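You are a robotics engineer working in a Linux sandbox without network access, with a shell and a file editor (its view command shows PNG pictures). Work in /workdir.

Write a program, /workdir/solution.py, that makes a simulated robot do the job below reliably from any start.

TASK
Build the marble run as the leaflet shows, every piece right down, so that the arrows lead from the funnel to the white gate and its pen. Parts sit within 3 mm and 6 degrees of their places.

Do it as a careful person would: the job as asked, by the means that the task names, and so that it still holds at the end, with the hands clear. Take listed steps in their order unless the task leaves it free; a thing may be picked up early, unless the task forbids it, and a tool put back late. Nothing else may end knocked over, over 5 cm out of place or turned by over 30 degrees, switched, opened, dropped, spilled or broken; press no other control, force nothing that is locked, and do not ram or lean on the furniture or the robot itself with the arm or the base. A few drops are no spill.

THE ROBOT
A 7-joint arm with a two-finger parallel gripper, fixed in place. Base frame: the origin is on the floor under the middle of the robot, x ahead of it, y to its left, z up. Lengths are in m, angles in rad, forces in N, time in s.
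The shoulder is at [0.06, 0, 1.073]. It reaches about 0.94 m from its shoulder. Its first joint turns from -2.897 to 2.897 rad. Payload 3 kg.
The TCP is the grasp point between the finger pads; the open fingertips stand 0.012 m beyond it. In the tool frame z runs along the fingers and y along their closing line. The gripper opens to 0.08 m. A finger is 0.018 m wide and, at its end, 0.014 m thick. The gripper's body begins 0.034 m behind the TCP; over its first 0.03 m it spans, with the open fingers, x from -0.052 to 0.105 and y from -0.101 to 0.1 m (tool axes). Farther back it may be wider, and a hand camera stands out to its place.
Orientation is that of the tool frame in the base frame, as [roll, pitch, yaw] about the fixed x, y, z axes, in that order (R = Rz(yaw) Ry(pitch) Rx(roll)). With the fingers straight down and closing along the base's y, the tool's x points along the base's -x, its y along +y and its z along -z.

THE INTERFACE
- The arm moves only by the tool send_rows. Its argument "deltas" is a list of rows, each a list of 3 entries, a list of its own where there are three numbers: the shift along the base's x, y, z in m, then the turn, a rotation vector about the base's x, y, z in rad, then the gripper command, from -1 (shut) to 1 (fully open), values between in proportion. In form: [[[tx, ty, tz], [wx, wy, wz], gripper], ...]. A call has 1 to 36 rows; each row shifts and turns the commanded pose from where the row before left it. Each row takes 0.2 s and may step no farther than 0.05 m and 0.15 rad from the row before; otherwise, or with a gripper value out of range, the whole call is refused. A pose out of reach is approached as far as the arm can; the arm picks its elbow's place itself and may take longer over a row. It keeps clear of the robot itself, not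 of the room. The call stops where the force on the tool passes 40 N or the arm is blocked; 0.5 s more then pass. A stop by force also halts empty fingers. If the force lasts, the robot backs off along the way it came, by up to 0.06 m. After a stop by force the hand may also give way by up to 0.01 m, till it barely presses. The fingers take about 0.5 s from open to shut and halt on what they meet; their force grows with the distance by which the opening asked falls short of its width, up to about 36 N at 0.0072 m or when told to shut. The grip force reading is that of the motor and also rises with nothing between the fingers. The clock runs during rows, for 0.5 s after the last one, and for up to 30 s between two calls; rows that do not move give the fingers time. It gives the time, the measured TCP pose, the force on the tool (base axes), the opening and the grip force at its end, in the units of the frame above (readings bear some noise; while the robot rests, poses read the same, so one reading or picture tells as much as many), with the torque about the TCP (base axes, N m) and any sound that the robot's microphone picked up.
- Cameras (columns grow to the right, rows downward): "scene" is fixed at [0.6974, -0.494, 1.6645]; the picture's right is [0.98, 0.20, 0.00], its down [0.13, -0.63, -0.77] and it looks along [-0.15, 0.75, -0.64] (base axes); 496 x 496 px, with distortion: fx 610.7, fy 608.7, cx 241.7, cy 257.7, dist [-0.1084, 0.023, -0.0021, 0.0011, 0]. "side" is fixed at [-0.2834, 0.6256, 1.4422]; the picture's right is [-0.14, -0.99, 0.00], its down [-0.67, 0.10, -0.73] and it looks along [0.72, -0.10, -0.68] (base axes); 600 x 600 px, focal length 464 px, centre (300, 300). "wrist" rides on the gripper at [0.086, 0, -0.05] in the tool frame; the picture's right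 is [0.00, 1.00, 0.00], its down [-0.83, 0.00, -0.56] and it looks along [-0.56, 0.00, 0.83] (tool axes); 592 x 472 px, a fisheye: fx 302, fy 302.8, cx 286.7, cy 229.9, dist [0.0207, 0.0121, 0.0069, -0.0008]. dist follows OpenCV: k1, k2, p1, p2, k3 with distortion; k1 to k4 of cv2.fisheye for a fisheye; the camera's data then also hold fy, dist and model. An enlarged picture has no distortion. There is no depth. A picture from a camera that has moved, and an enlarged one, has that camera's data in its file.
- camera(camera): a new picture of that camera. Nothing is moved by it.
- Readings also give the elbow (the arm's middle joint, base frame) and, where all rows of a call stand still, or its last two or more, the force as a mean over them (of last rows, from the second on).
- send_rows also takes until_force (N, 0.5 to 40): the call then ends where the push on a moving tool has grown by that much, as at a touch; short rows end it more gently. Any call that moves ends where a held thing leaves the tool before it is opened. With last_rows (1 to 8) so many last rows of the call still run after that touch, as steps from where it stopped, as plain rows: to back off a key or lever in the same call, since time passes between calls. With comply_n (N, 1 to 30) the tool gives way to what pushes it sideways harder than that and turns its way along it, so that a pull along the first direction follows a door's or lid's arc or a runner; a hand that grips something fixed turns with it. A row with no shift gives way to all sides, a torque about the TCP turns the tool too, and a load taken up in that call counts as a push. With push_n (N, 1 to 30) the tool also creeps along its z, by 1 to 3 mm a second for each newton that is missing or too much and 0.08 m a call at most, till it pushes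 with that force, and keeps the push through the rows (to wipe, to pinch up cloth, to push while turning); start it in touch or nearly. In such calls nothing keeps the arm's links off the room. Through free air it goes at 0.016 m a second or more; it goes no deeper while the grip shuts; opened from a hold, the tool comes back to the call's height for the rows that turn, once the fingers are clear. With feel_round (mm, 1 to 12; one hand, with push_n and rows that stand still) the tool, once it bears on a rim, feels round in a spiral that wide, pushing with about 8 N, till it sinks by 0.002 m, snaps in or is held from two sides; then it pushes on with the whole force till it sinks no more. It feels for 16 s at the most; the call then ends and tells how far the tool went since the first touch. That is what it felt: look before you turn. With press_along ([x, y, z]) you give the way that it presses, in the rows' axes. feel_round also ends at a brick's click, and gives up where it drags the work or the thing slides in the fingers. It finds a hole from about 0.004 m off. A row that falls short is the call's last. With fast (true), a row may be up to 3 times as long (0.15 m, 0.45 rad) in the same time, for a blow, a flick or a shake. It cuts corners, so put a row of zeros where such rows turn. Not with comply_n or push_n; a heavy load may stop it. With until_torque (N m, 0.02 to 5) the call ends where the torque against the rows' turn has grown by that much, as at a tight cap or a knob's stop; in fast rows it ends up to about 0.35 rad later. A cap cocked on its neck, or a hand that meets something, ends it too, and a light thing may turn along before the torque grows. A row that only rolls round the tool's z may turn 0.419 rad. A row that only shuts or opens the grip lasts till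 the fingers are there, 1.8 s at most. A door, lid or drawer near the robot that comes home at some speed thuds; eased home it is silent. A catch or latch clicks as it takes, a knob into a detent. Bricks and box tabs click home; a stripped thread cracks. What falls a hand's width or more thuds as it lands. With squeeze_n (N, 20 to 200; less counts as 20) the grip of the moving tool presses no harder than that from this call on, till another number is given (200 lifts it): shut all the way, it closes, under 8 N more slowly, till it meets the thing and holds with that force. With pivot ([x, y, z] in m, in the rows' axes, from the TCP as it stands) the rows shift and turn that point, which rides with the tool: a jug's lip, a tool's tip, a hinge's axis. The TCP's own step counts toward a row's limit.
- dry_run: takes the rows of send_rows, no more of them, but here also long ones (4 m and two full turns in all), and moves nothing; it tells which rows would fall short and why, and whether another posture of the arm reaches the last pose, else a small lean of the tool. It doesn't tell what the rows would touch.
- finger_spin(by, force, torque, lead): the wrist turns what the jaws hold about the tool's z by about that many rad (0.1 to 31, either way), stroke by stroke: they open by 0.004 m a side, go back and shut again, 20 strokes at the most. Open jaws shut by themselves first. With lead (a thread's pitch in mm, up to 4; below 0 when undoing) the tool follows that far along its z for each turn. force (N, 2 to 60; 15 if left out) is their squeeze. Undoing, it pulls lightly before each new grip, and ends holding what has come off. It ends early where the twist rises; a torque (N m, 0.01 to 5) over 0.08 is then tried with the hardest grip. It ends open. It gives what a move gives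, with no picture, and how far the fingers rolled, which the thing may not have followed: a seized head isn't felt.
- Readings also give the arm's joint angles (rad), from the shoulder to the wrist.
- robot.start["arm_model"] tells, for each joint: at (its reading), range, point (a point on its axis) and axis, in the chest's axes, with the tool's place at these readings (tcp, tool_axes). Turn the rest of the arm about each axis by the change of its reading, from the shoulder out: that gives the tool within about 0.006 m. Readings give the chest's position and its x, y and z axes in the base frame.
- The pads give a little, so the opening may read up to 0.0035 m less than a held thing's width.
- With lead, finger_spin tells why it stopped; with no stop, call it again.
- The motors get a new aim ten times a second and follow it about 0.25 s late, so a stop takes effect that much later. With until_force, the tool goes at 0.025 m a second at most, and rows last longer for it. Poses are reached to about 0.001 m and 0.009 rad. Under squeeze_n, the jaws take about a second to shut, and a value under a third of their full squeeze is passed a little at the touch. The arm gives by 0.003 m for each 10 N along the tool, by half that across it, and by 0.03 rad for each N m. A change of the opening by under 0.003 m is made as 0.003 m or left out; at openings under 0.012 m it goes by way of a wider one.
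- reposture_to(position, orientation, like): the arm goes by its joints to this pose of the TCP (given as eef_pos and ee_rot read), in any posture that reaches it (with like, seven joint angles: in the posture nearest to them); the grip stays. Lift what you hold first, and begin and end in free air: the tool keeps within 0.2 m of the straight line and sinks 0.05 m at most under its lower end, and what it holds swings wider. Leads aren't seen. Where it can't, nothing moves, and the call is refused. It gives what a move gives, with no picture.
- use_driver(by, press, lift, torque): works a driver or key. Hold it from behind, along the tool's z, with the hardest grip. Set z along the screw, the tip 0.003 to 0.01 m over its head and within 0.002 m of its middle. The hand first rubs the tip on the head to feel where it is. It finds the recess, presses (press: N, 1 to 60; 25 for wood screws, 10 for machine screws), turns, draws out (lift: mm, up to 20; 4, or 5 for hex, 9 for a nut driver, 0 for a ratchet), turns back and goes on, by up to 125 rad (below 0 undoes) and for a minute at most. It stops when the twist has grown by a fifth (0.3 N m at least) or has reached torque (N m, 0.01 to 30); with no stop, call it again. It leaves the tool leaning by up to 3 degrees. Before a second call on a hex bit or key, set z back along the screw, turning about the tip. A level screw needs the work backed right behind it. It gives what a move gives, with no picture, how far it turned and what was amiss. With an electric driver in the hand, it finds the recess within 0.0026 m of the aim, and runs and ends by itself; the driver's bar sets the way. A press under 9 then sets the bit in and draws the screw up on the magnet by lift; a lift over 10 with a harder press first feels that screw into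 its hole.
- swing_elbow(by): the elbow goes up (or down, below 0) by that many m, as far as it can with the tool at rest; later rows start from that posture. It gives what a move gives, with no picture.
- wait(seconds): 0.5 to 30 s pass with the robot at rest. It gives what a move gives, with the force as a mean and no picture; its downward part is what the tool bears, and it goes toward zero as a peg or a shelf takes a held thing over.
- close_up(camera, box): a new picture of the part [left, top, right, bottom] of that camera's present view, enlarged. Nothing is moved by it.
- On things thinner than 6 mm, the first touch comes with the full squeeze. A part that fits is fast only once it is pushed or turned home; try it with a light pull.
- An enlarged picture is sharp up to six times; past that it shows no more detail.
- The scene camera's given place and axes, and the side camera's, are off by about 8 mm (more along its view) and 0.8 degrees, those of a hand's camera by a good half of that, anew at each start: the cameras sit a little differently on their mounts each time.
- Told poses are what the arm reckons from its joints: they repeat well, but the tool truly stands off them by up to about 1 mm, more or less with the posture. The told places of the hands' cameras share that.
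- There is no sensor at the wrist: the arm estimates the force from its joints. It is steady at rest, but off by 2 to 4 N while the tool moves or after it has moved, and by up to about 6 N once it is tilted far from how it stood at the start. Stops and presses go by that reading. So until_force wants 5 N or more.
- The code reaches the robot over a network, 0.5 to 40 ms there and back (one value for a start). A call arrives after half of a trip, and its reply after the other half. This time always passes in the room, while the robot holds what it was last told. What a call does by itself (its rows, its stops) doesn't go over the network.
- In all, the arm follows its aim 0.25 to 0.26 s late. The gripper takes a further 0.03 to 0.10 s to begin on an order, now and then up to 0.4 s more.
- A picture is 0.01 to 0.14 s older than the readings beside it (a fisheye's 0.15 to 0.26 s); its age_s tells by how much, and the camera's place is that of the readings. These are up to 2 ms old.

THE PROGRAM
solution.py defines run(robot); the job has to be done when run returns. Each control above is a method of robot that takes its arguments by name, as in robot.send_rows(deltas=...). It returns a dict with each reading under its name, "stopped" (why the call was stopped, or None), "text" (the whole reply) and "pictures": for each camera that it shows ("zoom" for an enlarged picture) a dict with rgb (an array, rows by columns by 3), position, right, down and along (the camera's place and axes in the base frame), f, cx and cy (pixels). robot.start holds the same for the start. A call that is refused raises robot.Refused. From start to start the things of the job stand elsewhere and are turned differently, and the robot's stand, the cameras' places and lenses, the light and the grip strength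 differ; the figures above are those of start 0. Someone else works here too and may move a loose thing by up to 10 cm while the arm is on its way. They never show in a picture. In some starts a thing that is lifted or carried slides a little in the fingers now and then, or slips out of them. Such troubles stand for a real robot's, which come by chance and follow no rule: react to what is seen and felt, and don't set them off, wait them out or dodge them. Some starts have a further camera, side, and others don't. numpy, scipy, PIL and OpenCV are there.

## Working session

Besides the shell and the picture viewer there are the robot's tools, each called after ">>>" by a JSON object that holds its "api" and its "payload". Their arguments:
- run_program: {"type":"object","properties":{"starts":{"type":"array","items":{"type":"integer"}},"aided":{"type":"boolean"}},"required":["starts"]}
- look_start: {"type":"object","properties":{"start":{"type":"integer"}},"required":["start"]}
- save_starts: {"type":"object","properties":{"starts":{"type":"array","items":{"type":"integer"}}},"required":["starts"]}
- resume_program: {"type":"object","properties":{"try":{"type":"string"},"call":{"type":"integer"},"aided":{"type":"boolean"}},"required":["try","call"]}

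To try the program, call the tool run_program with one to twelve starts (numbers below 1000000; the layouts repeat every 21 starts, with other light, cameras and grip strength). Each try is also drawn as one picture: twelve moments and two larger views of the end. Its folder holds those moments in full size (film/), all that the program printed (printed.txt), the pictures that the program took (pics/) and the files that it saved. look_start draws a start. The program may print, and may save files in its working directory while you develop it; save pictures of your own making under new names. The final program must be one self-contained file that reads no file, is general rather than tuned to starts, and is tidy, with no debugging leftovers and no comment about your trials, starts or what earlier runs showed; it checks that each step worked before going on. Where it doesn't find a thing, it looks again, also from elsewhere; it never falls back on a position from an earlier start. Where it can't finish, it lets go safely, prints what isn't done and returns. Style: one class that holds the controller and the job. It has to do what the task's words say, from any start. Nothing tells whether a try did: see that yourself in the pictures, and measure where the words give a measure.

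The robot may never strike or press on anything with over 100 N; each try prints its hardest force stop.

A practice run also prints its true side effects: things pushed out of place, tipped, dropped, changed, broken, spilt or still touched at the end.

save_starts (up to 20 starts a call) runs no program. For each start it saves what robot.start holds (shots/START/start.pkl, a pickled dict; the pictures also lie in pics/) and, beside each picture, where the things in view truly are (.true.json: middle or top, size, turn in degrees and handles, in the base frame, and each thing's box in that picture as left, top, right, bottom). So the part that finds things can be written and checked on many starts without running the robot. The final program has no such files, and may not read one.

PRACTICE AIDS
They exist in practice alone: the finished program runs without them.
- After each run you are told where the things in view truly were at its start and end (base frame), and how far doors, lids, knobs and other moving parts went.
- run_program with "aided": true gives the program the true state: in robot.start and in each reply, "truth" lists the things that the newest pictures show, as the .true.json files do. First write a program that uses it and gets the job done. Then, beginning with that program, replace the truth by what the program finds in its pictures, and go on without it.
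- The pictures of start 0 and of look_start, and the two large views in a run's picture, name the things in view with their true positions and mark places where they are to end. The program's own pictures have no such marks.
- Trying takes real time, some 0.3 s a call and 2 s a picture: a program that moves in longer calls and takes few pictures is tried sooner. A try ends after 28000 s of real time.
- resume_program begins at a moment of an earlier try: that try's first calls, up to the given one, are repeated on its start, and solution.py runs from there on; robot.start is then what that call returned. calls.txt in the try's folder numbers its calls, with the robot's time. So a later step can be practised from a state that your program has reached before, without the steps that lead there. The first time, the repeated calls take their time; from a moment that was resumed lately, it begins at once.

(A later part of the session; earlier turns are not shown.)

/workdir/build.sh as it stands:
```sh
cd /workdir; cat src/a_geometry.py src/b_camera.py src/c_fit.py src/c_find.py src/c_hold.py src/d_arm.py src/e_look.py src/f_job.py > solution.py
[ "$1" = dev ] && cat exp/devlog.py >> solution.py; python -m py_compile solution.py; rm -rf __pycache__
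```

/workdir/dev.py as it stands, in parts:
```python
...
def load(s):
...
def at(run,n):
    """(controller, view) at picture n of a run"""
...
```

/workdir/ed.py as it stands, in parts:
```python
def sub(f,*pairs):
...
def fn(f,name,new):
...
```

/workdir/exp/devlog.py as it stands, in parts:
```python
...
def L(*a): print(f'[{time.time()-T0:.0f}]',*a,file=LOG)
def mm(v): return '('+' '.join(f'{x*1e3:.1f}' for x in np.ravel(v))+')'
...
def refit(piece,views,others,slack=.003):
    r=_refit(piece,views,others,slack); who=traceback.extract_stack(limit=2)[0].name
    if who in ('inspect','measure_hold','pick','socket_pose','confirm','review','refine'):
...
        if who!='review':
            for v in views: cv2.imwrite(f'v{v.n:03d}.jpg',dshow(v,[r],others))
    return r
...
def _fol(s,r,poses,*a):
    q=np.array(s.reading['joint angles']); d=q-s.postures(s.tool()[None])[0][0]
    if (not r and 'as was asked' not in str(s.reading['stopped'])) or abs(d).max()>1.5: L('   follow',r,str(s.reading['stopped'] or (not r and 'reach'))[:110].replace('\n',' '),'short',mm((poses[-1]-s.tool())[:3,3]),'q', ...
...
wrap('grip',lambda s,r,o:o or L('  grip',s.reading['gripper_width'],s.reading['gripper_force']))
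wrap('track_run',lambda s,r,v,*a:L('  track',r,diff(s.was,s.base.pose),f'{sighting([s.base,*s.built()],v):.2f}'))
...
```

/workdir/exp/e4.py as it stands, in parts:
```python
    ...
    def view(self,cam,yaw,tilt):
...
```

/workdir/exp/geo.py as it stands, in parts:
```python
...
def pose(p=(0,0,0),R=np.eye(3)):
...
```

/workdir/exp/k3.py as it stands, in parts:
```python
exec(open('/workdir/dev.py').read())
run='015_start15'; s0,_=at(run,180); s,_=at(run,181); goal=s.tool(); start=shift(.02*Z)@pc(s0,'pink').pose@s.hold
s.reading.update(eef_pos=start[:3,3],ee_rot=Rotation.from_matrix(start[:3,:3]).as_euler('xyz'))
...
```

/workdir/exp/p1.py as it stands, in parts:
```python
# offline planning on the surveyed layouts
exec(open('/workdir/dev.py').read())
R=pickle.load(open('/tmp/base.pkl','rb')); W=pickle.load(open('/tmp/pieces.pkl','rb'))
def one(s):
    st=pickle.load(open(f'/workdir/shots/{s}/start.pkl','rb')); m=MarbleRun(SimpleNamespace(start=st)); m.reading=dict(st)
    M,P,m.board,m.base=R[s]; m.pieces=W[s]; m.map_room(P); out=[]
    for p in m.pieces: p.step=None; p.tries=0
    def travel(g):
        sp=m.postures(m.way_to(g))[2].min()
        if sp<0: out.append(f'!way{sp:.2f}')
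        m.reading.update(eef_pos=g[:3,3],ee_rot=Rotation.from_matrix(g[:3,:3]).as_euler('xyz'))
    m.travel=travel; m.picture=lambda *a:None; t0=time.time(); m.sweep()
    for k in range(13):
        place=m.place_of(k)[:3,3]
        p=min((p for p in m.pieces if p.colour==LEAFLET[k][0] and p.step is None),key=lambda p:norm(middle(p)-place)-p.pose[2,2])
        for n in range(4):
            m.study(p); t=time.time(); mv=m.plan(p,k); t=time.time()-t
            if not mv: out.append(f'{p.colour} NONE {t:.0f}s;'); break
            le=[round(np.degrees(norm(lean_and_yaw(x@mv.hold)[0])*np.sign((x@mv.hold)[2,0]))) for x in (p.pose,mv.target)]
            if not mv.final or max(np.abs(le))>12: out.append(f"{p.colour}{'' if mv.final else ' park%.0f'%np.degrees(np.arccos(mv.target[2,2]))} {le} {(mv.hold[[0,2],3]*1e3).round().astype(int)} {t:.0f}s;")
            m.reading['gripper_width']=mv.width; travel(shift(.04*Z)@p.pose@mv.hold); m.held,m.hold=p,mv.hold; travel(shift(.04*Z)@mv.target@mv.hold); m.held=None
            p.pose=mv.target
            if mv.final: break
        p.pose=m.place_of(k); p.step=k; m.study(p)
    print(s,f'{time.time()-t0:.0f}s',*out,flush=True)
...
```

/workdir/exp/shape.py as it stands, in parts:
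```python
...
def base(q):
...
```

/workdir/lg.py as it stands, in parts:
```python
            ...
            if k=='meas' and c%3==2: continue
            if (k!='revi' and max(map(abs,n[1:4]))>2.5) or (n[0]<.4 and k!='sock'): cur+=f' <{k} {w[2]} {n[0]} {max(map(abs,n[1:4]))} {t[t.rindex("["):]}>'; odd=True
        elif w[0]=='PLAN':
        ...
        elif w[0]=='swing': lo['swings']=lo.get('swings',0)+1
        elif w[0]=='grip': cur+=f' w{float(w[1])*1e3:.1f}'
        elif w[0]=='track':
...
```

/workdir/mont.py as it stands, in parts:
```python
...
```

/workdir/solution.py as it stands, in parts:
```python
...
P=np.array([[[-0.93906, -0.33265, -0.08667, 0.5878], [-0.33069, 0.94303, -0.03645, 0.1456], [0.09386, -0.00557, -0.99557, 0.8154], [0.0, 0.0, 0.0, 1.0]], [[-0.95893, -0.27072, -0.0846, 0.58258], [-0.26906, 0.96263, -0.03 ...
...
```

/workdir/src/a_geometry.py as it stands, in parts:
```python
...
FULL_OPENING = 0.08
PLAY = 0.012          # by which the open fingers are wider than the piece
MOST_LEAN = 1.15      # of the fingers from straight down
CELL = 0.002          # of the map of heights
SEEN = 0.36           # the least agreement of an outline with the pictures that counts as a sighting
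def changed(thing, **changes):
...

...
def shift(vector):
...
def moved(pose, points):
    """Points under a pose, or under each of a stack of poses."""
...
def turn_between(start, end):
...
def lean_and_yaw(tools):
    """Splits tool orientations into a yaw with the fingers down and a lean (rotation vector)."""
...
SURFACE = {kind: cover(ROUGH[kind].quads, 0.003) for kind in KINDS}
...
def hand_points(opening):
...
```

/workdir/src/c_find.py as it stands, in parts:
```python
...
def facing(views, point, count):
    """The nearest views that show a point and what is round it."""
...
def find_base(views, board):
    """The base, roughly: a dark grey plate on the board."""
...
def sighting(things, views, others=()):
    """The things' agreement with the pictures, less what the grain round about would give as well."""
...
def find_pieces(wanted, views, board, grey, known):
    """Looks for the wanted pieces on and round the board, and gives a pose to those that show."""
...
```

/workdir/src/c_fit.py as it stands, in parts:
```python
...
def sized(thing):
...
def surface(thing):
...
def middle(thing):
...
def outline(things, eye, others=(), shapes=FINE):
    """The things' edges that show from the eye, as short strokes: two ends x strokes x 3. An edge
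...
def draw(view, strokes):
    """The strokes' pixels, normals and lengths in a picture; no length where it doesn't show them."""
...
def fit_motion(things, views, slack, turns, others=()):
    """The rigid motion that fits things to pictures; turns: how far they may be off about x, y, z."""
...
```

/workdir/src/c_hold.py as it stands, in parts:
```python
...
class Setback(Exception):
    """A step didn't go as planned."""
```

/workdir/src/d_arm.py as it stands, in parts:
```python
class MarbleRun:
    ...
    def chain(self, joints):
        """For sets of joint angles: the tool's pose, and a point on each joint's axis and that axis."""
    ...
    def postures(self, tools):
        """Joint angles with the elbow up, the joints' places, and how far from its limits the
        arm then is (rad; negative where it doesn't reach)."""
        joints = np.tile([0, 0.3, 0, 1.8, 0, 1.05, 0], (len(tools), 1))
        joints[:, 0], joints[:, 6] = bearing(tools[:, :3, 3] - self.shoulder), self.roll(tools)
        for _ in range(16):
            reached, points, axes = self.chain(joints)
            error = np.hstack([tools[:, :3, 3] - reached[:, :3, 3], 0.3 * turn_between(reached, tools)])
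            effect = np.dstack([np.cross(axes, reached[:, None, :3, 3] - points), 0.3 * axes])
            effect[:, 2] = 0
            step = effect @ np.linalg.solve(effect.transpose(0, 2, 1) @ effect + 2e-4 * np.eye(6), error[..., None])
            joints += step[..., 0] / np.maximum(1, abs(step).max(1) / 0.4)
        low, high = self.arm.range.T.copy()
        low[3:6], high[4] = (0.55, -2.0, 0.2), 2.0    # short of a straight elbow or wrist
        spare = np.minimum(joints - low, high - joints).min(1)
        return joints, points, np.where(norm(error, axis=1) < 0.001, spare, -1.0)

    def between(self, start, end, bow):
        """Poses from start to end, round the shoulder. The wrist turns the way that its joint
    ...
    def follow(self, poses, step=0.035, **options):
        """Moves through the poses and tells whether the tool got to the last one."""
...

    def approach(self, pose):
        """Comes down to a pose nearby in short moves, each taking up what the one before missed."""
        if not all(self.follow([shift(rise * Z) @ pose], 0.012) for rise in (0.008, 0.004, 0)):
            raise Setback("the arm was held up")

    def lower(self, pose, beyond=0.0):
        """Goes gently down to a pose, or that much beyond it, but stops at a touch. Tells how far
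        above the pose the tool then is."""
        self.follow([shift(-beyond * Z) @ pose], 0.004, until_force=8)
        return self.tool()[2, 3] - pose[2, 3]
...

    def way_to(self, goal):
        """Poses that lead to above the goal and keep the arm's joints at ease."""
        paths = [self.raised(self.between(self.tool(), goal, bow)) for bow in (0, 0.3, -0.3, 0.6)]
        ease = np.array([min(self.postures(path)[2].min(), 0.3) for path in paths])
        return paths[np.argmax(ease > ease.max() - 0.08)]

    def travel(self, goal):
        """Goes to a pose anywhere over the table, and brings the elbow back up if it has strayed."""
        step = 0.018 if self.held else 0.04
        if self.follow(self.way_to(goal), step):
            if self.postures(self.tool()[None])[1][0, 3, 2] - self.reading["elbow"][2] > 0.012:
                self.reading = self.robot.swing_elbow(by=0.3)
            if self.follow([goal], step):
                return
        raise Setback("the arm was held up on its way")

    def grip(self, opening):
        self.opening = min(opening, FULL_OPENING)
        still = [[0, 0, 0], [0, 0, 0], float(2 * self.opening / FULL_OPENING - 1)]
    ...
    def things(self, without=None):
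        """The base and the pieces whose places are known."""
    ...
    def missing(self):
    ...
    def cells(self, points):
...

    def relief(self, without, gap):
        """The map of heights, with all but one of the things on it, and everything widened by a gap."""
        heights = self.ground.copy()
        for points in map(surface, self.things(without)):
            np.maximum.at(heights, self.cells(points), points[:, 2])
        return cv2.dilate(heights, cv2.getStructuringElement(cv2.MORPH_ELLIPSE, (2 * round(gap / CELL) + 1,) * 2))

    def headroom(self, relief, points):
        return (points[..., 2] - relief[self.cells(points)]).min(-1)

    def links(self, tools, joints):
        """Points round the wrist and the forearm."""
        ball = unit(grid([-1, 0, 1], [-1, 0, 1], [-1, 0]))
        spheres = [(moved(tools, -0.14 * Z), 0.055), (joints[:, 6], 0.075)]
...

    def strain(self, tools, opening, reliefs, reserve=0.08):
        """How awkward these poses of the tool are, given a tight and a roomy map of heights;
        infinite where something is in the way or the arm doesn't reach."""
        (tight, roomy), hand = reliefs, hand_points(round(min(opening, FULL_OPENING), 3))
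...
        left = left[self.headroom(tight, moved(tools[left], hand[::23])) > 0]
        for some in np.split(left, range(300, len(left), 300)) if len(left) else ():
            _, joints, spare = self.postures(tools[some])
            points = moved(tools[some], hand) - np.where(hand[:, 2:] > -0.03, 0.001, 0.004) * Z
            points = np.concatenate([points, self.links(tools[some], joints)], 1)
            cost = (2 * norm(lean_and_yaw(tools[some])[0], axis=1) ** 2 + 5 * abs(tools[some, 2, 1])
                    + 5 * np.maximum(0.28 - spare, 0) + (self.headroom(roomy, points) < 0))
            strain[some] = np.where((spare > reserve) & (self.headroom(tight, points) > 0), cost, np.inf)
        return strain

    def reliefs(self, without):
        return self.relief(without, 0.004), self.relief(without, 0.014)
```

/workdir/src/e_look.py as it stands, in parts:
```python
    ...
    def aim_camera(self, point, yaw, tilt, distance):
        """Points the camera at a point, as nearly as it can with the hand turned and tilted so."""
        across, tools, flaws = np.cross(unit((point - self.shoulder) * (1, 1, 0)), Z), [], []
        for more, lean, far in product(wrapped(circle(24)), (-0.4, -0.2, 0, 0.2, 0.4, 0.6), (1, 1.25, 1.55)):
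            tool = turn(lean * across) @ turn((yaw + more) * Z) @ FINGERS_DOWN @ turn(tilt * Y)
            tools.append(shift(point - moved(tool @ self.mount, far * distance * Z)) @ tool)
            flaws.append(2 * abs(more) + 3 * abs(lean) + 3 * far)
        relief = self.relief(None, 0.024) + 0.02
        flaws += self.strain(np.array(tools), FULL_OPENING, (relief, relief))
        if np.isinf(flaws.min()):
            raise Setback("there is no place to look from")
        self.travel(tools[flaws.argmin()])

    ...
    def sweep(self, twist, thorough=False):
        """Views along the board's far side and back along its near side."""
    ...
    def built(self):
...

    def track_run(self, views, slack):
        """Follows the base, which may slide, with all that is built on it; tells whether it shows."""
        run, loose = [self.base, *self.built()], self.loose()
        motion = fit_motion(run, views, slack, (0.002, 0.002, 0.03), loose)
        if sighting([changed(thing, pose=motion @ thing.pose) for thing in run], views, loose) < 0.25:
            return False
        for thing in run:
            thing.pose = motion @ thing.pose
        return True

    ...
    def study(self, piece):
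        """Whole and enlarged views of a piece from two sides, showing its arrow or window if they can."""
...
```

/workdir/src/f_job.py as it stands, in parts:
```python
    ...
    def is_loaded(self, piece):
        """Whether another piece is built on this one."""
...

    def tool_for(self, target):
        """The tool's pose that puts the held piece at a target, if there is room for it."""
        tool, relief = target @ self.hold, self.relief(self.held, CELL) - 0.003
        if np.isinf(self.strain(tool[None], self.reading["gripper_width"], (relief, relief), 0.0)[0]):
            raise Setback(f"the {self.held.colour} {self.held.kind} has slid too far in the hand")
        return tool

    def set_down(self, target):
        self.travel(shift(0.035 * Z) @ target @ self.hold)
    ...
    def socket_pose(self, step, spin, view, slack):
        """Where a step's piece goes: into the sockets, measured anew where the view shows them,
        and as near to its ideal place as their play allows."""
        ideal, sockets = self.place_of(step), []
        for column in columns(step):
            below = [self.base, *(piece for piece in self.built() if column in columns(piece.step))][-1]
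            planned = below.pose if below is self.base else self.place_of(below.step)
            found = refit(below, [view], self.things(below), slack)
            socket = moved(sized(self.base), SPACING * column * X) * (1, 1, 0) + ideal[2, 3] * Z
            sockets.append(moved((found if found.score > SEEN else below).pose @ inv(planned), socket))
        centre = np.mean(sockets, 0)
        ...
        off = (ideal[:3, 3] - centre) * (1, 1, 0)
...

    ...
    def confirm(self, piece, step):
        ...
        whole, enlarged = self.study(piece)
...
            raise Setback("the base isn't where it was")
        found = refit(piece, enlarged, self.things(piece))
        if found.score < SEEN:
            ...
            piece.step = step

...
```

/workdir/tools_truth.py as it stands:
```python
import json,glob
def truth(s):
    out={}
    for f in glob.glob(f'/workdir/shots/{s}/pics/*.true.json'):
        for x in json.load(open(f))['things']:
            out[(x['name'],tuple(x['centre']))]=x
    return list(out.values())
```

View /tmp/m.png

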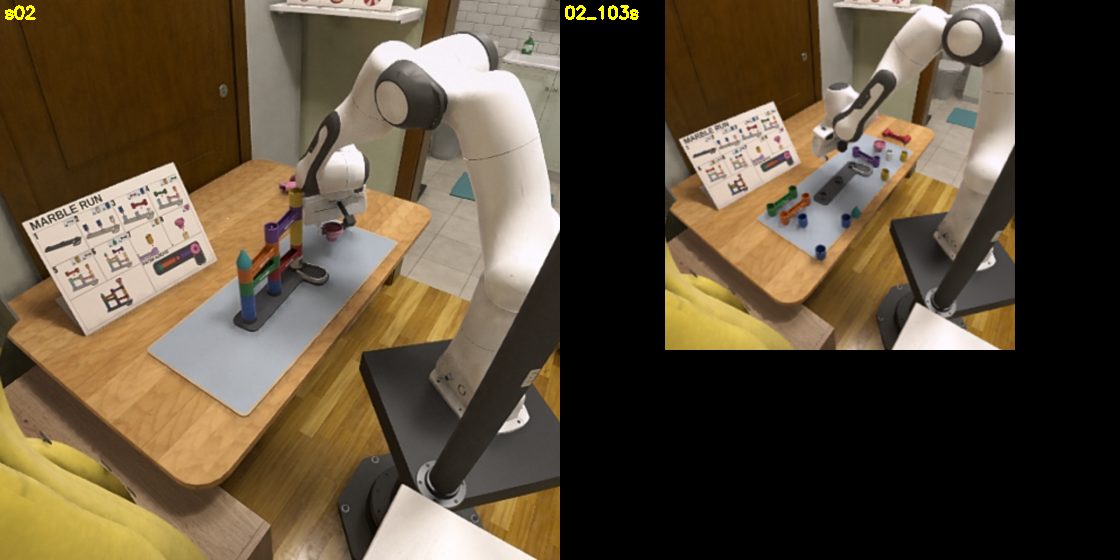

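```bash
cd /workdir && python - <<'E'
exec(open('/workdir/dev.py').read())
s,_=at('015_start15',180); _,P,A=s.chain(np.array([[0,.3,0,2.2,0,.64,0]])); print(np.c_[P[0],A[0]][3:])
from ed import *
fn('d_arm.py','relief','''
    def relief(self, without, gap):
        """The map of heights, with all but one of the things on it, and everything widened by a gap."""
        heights, rounds = self.ground.copy(), int(gap / 0.012) + 1
        for points in map(surface, self.things(without)):
            np.maximum.at(heights, self.cells(points), points[:, 2])
        disc = cv2.getStructuringElement(cv2.MORPH_ELLIPSE, (2 * round(gap / rounds / CELL) + 1,) * 2)
        return cv2.dilate(heights, disc, iterations=rounds)

    def reliefs(self, without):
        """The maps that the hand has to clear and had better clear at work, and the one for the wrist."""
        return self.relief(without, 0.004), self.relief(without, 0.014), self.relief(without, LINK + 0.03) + LINK
''')
s=open('src/d_arm.py').read(); s=s[:s.rindex('\n    def reliefs')]; open('src/d_arm.py','w').write(s)
fn('d_arm.py','links','''
    def links(self, joints):
        """The centres of balls that hold the wrist and the forearm, which bulges to the left."""
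        tools, points, axes = self.chain(joints)
        forearm = ((0, -0.01), (0, 0.08), (0.07, 0.075), (0.14, 0.06), (0.22, 0.03), (0.22, 0), (0.3, 0))
        return np.stack([moved(tools, -back * Z) for back in (0.15, 0.21, 0.26)]
                        + [points[:, 5] - back * axes[:, 4] + left * axes[:, 5] for back, left in forearm], 1)
''')
fn('d_arm.py','strain','''
    def strain(self, tools, opening, reliefs, reserve=0.08):
        """How awkward these poses of the tool are; infinite where something is in the way or the
        arm doesn't reach them with some reserve (rad)."""
        (tight, roomy, wide), hand = reliefs, hand_points(round(min(opening, FULL_OPENING), 3))
        strain, left = np.full(len(tools), np.inf), np.flatnonzero(-tools[:, 2, 2] > np.cos(MOST_LEAN - reserve))
        left = left[self.headroom(tight, moved(tools[left], hand[::23])) > 0]
        for some in np.split(left, range(300, len(left), 300)) if len(left) else ():
            joints, spare = self.postures(tools[some])
            points = moved(tools[some], hand) - np.where(hand[:, 2:] > -0.03, 0.001, 0.004) * Z
            cost = (2 * norm(lean_and_yaw(tools[some])[0], axis=1) ** 2 + 5 * abs(tools[some, 2, 1])
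                    + 5 * np.maximum(0.28 - spare, 0) + (self.headroom(roomy, points) < 0))
            clear = (self.headroom(tight, points) > 0) & (self.headroom(wide, self.links(joints)) > 0)
            strain[some] = np.where(clear & (spare > reserve), cost, np.inf)
        return strain
''')
fn('d_arm.py','raised','')
fn('d_arm.py','way_to','''
    def way_to(self, goal):
        """Poses that lead to above the goal, over everything in between, with the joints at ease."""
        body, relief = hand_points(round(self.reading["gripper_width"], 2)), self.relief(self.held, 0.024)
        if self.held:
            body = np.concatenate([body, moved(inv(self.hold), self.held.scale * SURFACE[self.held.kind])])
        if not self.held or self.missing():
            relief = np.maximum(relief, self.ground.min() + 0.055)
        wide = self.relief(self.held, LINK + 0.1) + LINK    # the elbow strays on the way
        paths = [self.between(self.tool(), goal, bow) for bow in (0, 0.3, -0.3, 0.6)]
        for path in paths:
            heights, links = path[:, 2, 3], self.links(self.postures(path)[0])
            spare = np.minimum(self.headroom(relief, moved(path, body)), self.headroom(wide, links)) - 0.015
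            needed = np.maximum(ndimage.maximum_filter1d(heights - spare, 3), heights.min() if self.held else heights)
            heights[:] = np.minimum(np.maximum.accumulate(needed), np.maximum.accumulate(needed[::-1])[::-1])
        ease = np.array([min(self.postures(path)[1].min(), 0.3) for path in paths])
        return paths[np.argmax(ease > ease.max() - 0.08)]
''')
sub('d_arm.py','''"""Joint angles with the elbow up, the joints' places, and how far from its limits the
        arm then is (rad; negative where it doesn't reach)."""''','''"""Joint angles with the elbow up, and how far from its limits the arm then is (rad;
        negative where it doesn't reach)."""''',
"return joints, points, np.where(","return joints, np.where(",
'''            if self.postures(self.tool()[None])[1][0, 3, 2] - self.reading["elbow"][2] > 0.012:''',
'''            elbow = self.chain(self.postures(self.tool()[None])[0])[1][0, 3]
            if norm(elbow - self.reading["elbow"]) > 0.065:''')
sub('a_geometry.py','''MOST_LEAN = ''','''LINK = 0.055          # radius of the wrist and the forearm
MOST_LEAN = ''')
sub('e_look.py','''        relief = self.relief(None, 0.024) + 0.02
        flaws += self.strain(np.array(tools), FULL_OPENING, (relief, relief))''','''        hand, wrist = self.relief(None, 0.03) + 0.03, self.relief(None, LINK + 0.06) + LINK + 0.02
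        flaws += self.strain(np.array(tools), FULL_OPENING, (hand, hand, wrist))''')
fn('f_job.py','tool_for','''
    def tool_for(self, target):
        """The tool's pose that puts the held piece at a target, if there is just room for it."""
        tool, hand, wrist = target @ self.hold, self.relief(self.held, CELL), self.relief(self.held, LINK + 0.02) + LINK
        if np.isinf(self.strain(shift(0.003 * Z) @ tool[None], self.reading["gripper_width"], (hand, hand, wrist), 0)[0]):
            raise Setback(f"the {self.held.colour} {self.held.kind} has slid too far in the hand")
        return tool
''')
fn('e_look.py','track_run','''
    def track_run(self, views, guesses):
        """Follows the base, which may slide, with all that is built on it, from guesses at its pose."""
        run, loose, fits = [self.base, *self.built()], self.loose(), []
        for guess in guesses:
            there = [changed(thing, pose=guess @ inv(self.base.pose) @ thing.pose) for thing in run]
            motion = fit_motion(there, views, 0.004, (0.002, 0.002, 0.03), loose)
            there = [changed(thing, pose=motion @ thing.pose) for thing in there]
            fits.append((sighting(there, views, loose), there))
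        score, there = max(fits, key=lambda found: found[0])
        if score < 0.25:
            raise Setback("the base isn't where it was")
        for thing, found in zip(run, there):
            thing.pose = found.pose
''')
fn('e_look.py','review','''
    def shows(self, piece, views):
        return refit(piece, facing(views, middle(piece), 5), self.things(piece), 0.002).score > SEEN

    def review(self, thorough):
        """Looks over the whole table for what has moved or is missing."""
        views = self.sweep(self.random.uniform(-0.5, 0.5), thorough)
        self.track_run(views, [self.base.pose, find_base(views, self.board).pose])
        for piece in self.built()[::-1] + self.loose():
            if not (self.is_loaded(piece) or self.shows(piece, views) or self.shows(piece, self.study(piece)[1])):
                piece.pose = piece.step = None
        find_pieces(self.missing(), views, self.board, self.grey, self.things())
''')
sub('f_job.py','''        if not self.track_run(whole + enlarged, 0.003):
            raise Setback("the base isn't where it was")
''','''        self.track_run(whole + enlarged, [self.base.pose])
''',
'''            socket = moved(sized(self.base)''','''            if found.score < 0.2 and draw(view, outline([below], view.pose[:3, 3], self.things(below)))[2].sum() > 400:
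                raise Setback("the run isn't where it was")
            socket = moved(sized(self.base)''')
fn('d_arm.py','approach','''
    def approach(self, pose):
        """Comes down to a pose nearby in short moves, each taking up what the one before missed."""
        for rise in (0.006, 0.002, 0, 0, 0):
            if not self.follow([shift(rise * Z) @ pose], 0.012):
                raise Setback("the arm was held up")
            if not rise and norm((self.tool() - pose)[:2, 3]) < 0.0004:
                return
''')
s=open('exp/devlog.py').read()
s=s.replace("    q=np.array(s.reading['joint angles']);","    if traceback.extract_stack(limit=3)[0].name=='approach': L('    app',mm((s.tool()-poses[-1])[:3,3]),mm(turn_between(poses[-1],s.tool())))\n    q=np.array(s.reading['joint angles']);")
s=s.replace("L('  track',r,","L('  track',True,").replace("'review','refine')","'shows','refine')").replace("who!='review'","who!='shows'")
open('exp/devlog.py','w').write(s)
s=open('lg.py').read().replace("        elif w[0]=='grip'","        elif w[0]=='app': pass\n        elif w[0]=='grip'").replace("k!='revi'","k!='show'")
open('lg.py','w').write(s)
s=open('exp/p1.py').read().replace("way_to(g))[2]","way_to(g))[1]").replace("m.sweep()","m.sweep(0)").replace(" {(mv.hold[[0,2],3]*1e3).round().astype(int)} {t:.0f}s;",";").replace(">12",">22")
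open('exp/p1.py','w').write(s)
E
sh build.sh dev; export OMP_NUM_THREADS=1 OPENBLAS_NUM_THREADS=1; ls /tmp/base.pkl /tmp/pieces.pkl && timeout 560 python exp/p1.py 2>&1 | tail -20
```

```text
[[ 0.232  0.     1.351 -0.     1.    -0.   ]
 [ 0.528  0.     1.092  0.599  0.    -0.801]
 [ 0.528  0.     1.092 -0.     1.     0.   ]
 [ 0.616  0.     0.985  0.002  0.    -1.   ]]
/tmp/base.pkl
/tmp/pieces.pkl
1 29s
0 38s blue park0 [40, -50]; red park0 [-21, -25]; green park0 [-13, -15];
2 33s yellow park90 [1, 0]; yellow park0 [45, -45];
3 32s red park0 [-13, -15];
4 43s blue park90 [-15, -15]; blue park0 [40, -50]; green park0 [1, 0]; teal park117 [-20, -18]; teal [57, -60]; purple park0 [-6, -5];
5 37s white park90 [16, 15]; white park0 [40, -50]; yellow park90 [-15, -15]; yellow park0 [45, -45];
10 33s red park0 [-12, -15];
9 41s green park0 [0, 0]; yellow park0 [45, -45]; teal park117 [-5, -3]; teal [57, -60]; yellow park0 [45, -45];
11 33s white park0 [-30, 60]; red park0 [-27, -30];
13 42s white park90 [19, 20]; white park0 [-30, 60]; teal park117 [1, 2]; teal [57, -60]; yellow park90 [16, 15]; yellow park0 [45, -45];
15 39s red park0 [45, -45]; purple park0 [-5, -5]; yellow park90 [-5, -5]; yellow park0 [-30, 60];
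17 36s blue park90 [25, 25]; blue park0 [45, -45]; yellow park0 [43, -45];
20 38s blue park90 [5, 5]; blue park0 [-30, 60]; blue park90 [-21, -20]; blue park0 [50, -40];
```

```bash
cd /workdir
python - <<'E'
exec(open('/workdir/dev.py').read())
s,_=at('015_start15',181); P=pickle.load(open('/tmp/P.pkl','rb')); T=cKDTree(np.concatenate([surface(p) for p in s.built()]))
for p in P[:3]:
    def f(x):
        t=s.chain(np.r_[x[:2],-.53,x[2:]][None])[0][0]; return np.r_[(t-p)[:3,3],turn_between(t,p)]
    x=least_squares(f,[.8,.5,2.1,.4,.6,.3]).x; print(((T.query(s.links(np.r_[x[:2],-.53,x[2:]][None])[0])[0]-LINK)*1e3).round())
E
```

```text
[118. 121. 135.  90.   8.  42. 104. 186. 200. 270.]
[101. 104. 120.  74.  -7.  36. 101. 184. 197. 269.]
[ 84.  88. 106.  58. -20.  33. 100. 183. 194. 268.]
```

>>> {"api": "run_program", "payload": {"starts": [15]}}

```text
start 15: the program ran to its end; ended at 274 s after 193 calls; force stops 0; side effects: marble gate3 is still touched; picture: runs/017_start15/film.png
truly, at the start (base frame, m): marble run base middle [0.374, 0.354, 0.763], turned -41.0 degrees; blue marble tube middle [0.04, 0.49, 0.776], turned -73.0 degrees; blue marble tube middle [0.182, 0.538, 0.776], turned 83.0 degrees; white marble gate middle [0.509, 0.119, 0.776], turned 55.0 degrees; blue marble tube middle [0.155, 0.389, 0.776], turned -16.0 degrees; red marble chute middle [0.69, 0.022, 0.763], turned -135.0 degrees; green marble chute middle [0.293, 0.609, 0.776], turned -45.0 degrees; yellow marble tube middle [0.378, 0.18, 0.776], turned 46.0 degrees; orange marble chute middle [0.244, 0.561, 0.776], turned -45.0 degrees; yellow marble tube middle [0.492, 0.054, 0.776], turned -41.0 degrees; purple marble chute middle [0.519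, 0.229, 0.776], turned -140.0 degrees; teal marble spire middle [0.195, 0.344, 0.778], turned 92.0 degrees; yellow marble tube middle [0.703, 0.311, 0.763], turned 139.0 degrees; pink marble funnel middle [0.589, 0.144, 0.775], turned -59.0 degrees; blue work board middle [0.4, 0.342, 0.749], turned -45.0 degrees
truly, at the end (base frame, m): marble run base middle [0.374, 0.353, 0.763], turned -41.0 degrees; blue marble tube middle [0.04, 0.491, 0.776], turned -73.0 degrees; blue marble tube middle [0.305, 0.451, 0.788], turned 57.0 degrees; white marble gate middle [0.505, 0.33, 0.812], turned -37.0 degrees; blue marble tube middle [0.393, 0.375, 0.788], turned -32.0 degrees; red marble chute middle [0.69, 0.022, 0.763], turned -135.0 degrees; green marble chute middle [0.293, 0.609, 0.776], turned -45.0 degrees; yellow marble tube middle [0.378, 0.18, 0.776], turned 46.0 degrees; orange marble chute middle [0.244, 0.561, 0.776], turned -45.0 degrees; yellow marble tube middle [0.492, 0.054, 0.776], turned -41.0 degrees; purple marble chute middle [0.519, 0.229, 0.776], turned -140.0 degrees; teal marble spire middle [0.195, 0.344, 0.778], turned 92.0 degrees; yellow marble tube middle [0.703, 0.311, 0.763], turned 139.0 degrees; pink marble funnel middle [0.589, 0.144, 0.775], turned -59.0 degrees; blue work board middle [0.4, 0.342, 0.749], turned -45.0 degrees; marble run leaflet middle [0.513, 0.755, 0.879], turned -53.0 degrees
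CRASH IndexError('too many indices for array: array is 1-dimensional, but 2 were indexed')
```

```bash
cd /workdir && python lg.py 017 -b | cut -c1-220; grep -hE "lower|app " runs/017*/log.txt | sed 's/^\[[0-9]*\] *//; s/app //' | head -60 | paste -sd' ' | sed 's/\(xy ([^)]*)\)/\1\n/g' | sed 's/)([^)]*)/)/g' | cut -c1-200
```

```text
== 017_start15
[261] CRASH IndexError(too many indices for array: array is 1-dimensional, but 2 were indexed) [(run, 1441), (build, 1356), (advance, 1315), (insert, 1264), (travel, 885), (swing_elbow, 
[261] END 2 clock 272.4
   min insp 0.77 refi 0.78 pick 0.74 hold 0.81 sock 0.61 track 0.58 conf 0.7 worst [0.5, 0]
(0.0 -0.2 0.1) (2.1 -6.2 -3.5) (0.0 -0.1 -0.3) (3.2 4.1 5.7) (0.3 -0.1 0.3) (-2.3 -3.8 -0.5) lower (0.6) xy (-0.0 0.3)
 (0.8 0.1 -0.4) (0.4 -2.1 -2.5) (-0.5 0.2 0.3) (1.1 -2.8 6.5) (0.4 0.1 0.1) (0.4 -2.1 -2.5) lower (0.3) xy (-0.2 -0.3)
 (-0.9 -0.4 0.1) (-5.3 1.9 0.5) (0.9 0.1 0.7) (4.9 -0.1 -6.7) (-0.3 -0.1 -0.5) (2.9 0.7 1.0) lower (-0.7) xy (-0.4 0.0)
 (-0.3 -0.8 -0.2) (-0.3 0.8 0.6) (-0.3 0.8 -0.3) (-0.3 0.8 1.6) (0.4 0.5 0.7) (-1.1 -5.9 0.5) (0.5 -0.8 -0.5) (-0.3 0.8 1.6) (-0.2 0.5 0.6) (-0.3 0.8 1.6) lower (0.1) xy (-0.2 -0.1)
 (-1.0 -0.3 -0.5) (-3.2 -0.6 -2.7) (0.5 0.6 -0.0) (-2.4 -1.1 -0.7) (-0.6 -0.5 0.2) (8.0 6.5 -1.7) (0.3 -0.4 0.2) (-2.4 -1.1 -0.7) (0.5 1.0 -0.0) (-2.4 -1.1 -0.7) lower (-0.3) xy (-0.8 -0.8)
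```

```bash
cd /workdir && cat exp/devlog.py && cat build.sh
```

```text
import time, pickle, traceback, functools
LOG=open('log.txt','w',buffering=1); T0=time.time(); ME=[None]; PICS=[0]
def L(*a): print(f'[{time.time()-T0:.0f}]',*a,file=LOG)
def mm(v): return '('+' '.join(f'{x*1e3:.1f}' for x in np.ravel(v))+')'
def dg(v): return '('+' '.join(f'{np.degrees(x):.1f}' for x in np.ravel(v))+')'
def diff(a,b): return mm(moved(b,MIDDLE)-moved(a,MIDDLE))+dg(turn_between(a,b))
def dshow(v,things,others):
    u,n,sh=draw(v,outline(things,v.pose[:3,3],others)); im=np.ascontiguousarray(v.rgb[...,::-1])
    for p in u[sh>0]: cv2.circle(im,tuple((p*8).round().astype(int).tolist()),7,(0,255,0),-1,cv2.LINE_AA,3)
    return im
_refit=refit
def refit(piece,views,others,slack=.003):
    r=_refit(piece,views,others,slack); who=traceback.extract_stack(limit=2)[0].name
    if who in ('inspect','measure_hold','pick','socket_pose','confirm','shows','refine'):
        L('   refit',who,getattr(piece,'colour','base'),f'{r.score:.2f}',diff(piece.pose,r.pose),[getattr(v,'n',0) for v in views])
        if who!='shows':
            for v in views: cv2.imwrite(f'v{v.n:03d}.jpg',dshow(v,[r],others))
    return r
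def wrap(name,after):
    f=getattr(MarbleRun,name)
    def g(self,*a,**k):
        b=self.base.pose if self.base else None
        r=f(self,*a,**k); self.was=b
        try: after(self,r,*a)
        except Exception as e: L('LOGBUG',name,repr(e))
        return r
    setattr(MarbleRun,name,g)
def _pic(s,r,*a):
    PICS[0]+=1; r.n=PICS[0]
    pickle.dump((changed(r,tones=0,strength=0,angles=0,free=0,rgb=cv2.imencode('.jpg',r.rgb,[1,97,7,0x111111])[1]),s.reading['gripper_width'],s.tool(),s.base,s.pieces,s.held,s.hold),open('views.pkl','ab'))
wrap('picture',_pic)
def _fol(s,r,poses,*a):
    if traceback.extract_stack(limit=3)[0].name=='approach': L('    app',mm((s.tool()-poses[-1])[:3,3]),mm(turn_between(poses[-1],s.tool())))
    q=np.array(s.reading['joint angles']); d=q-s.postures(s.tool()[None])[0][0]
    if (not r and 'as was asked' not in str(s.reading['stopped'])) or abs(d).max()>1.5: L('   follow',r,str(s.reading['stopped'] or (not r and 'reach'))[:110].replace('\n',' '),'short',mm((poses[-1]-s.tool())[:3,3]),'q',q.round(1).tolist(),'F',s.reading['contact_force'])
wrap('follow',_fol)
wrap('lower',lambda s,r,p,*a:L('  lower',mm(r),'xy',mm((s.tool()-p)[:2,3])))
wrap('grip',lambda s,r,o:o or L('  grip',s.reading['gripper_width'],s.reading['gripper_force']))
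wrap('track_run',lambda s,r,v,*a:L('  track',True,diff(s.was,s.base.pose),f'{sighting([s.base,*s.built()],v):.2f}'))
wrap('is_seated',lambda s,r,p,k:norm((s.place_of(k)-p.pose)[:3,3])>.03 or L('  seated',k,p.colour,r,diff(s.place_of(k),p.pose)))
def state(s): pickle.dump({k:v for k,v in vars(s).items() if k not in('robot','reading')}|{'reading':{k:v for k,v in s.reading.items() if k!='pictures'}},open(f'state{PICS[0]:03d}.pkl','wb'))
def _plan(s,m,p,k):
    if not m: state(s); return L('PLAN none',k,p.colour)
    L('PLAN',k,p.colour,p.kind,mm(middle(p)),f'tilt {np.degrees(np.arccos(p.pose[2,2].clip(-1,1))):.0f}','final' if m.final else 'park'+mm(m.target[:3,3]),'hold',mm(m.hold[:3,3]),'leans',dg([norm(lean_and_yaw(x@m.hold)[0]) for x in (p.pose,m.target)]),'clock',s.reading['clock'])
wrap('plan',_plan)
def _sur(s,r,*a):
    state(s); L('SURVEY seat',mm(s.seat[:3,3]),mm(turn_between(np.eye(4),s.seat)),'scale',round(s.base.scale,4),'base',mm(moved(sized(s.base),np.array([0,-.0275,.01]))),dg(bearing(s.base.pose[:3,0])),'missing',[p.colour for p in s.pieces if p.pose is None])
wrap('survey',_sur); wrap('review',_sur)
def _si(self,*a): Exception.__init__(self,*a); L('SETBACK',*a,'pic',PICS[0],'>'.join([f.name for f in traceback.extract_stack() if f.name not in('g','_si')][-3:]))
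Setback.__init__=_si
def run(robot):
    class R:
        def __getattr__(_,n): return getattr(robot,n)
        def swing_elbow(_,by):
            a=s.reading; r=robot.swing_elbow(by=by); m=s.postures(s.tool()[None])[1][0,3]
            L('    swing',a['joint angles'][1:3],r['joint angles'][1:3],mm(a['elbow']-m),mm(r['elbow']-m),mm(np.array(r['eef_pos'])-a['eef_pos'])); return r
    s=MarbleRun(R())
    try: s.build()
    except Exception as e: L('CRASH',repr(e),[(f.name,f.lineno) for f in traceback.extract_tb(e.__traceback__) if f.name!='g']); print('CRASH',repr(e)[:200])
    finally: state(s); L('END',len(s.built()),'clock',s.reading['clock'])
cd /workdir; cat src/a_geometry.py src/b_camera.py src/c_fit.py src/c_find.py src/c_hold.py src/d_arm.py src/e_look.py src/f_job.py > solution.py
[ "$1" = dev ] && cat exp/devlog.py >> solution.py; python -m py_compile solution.py; rm -rf __pycache__
```

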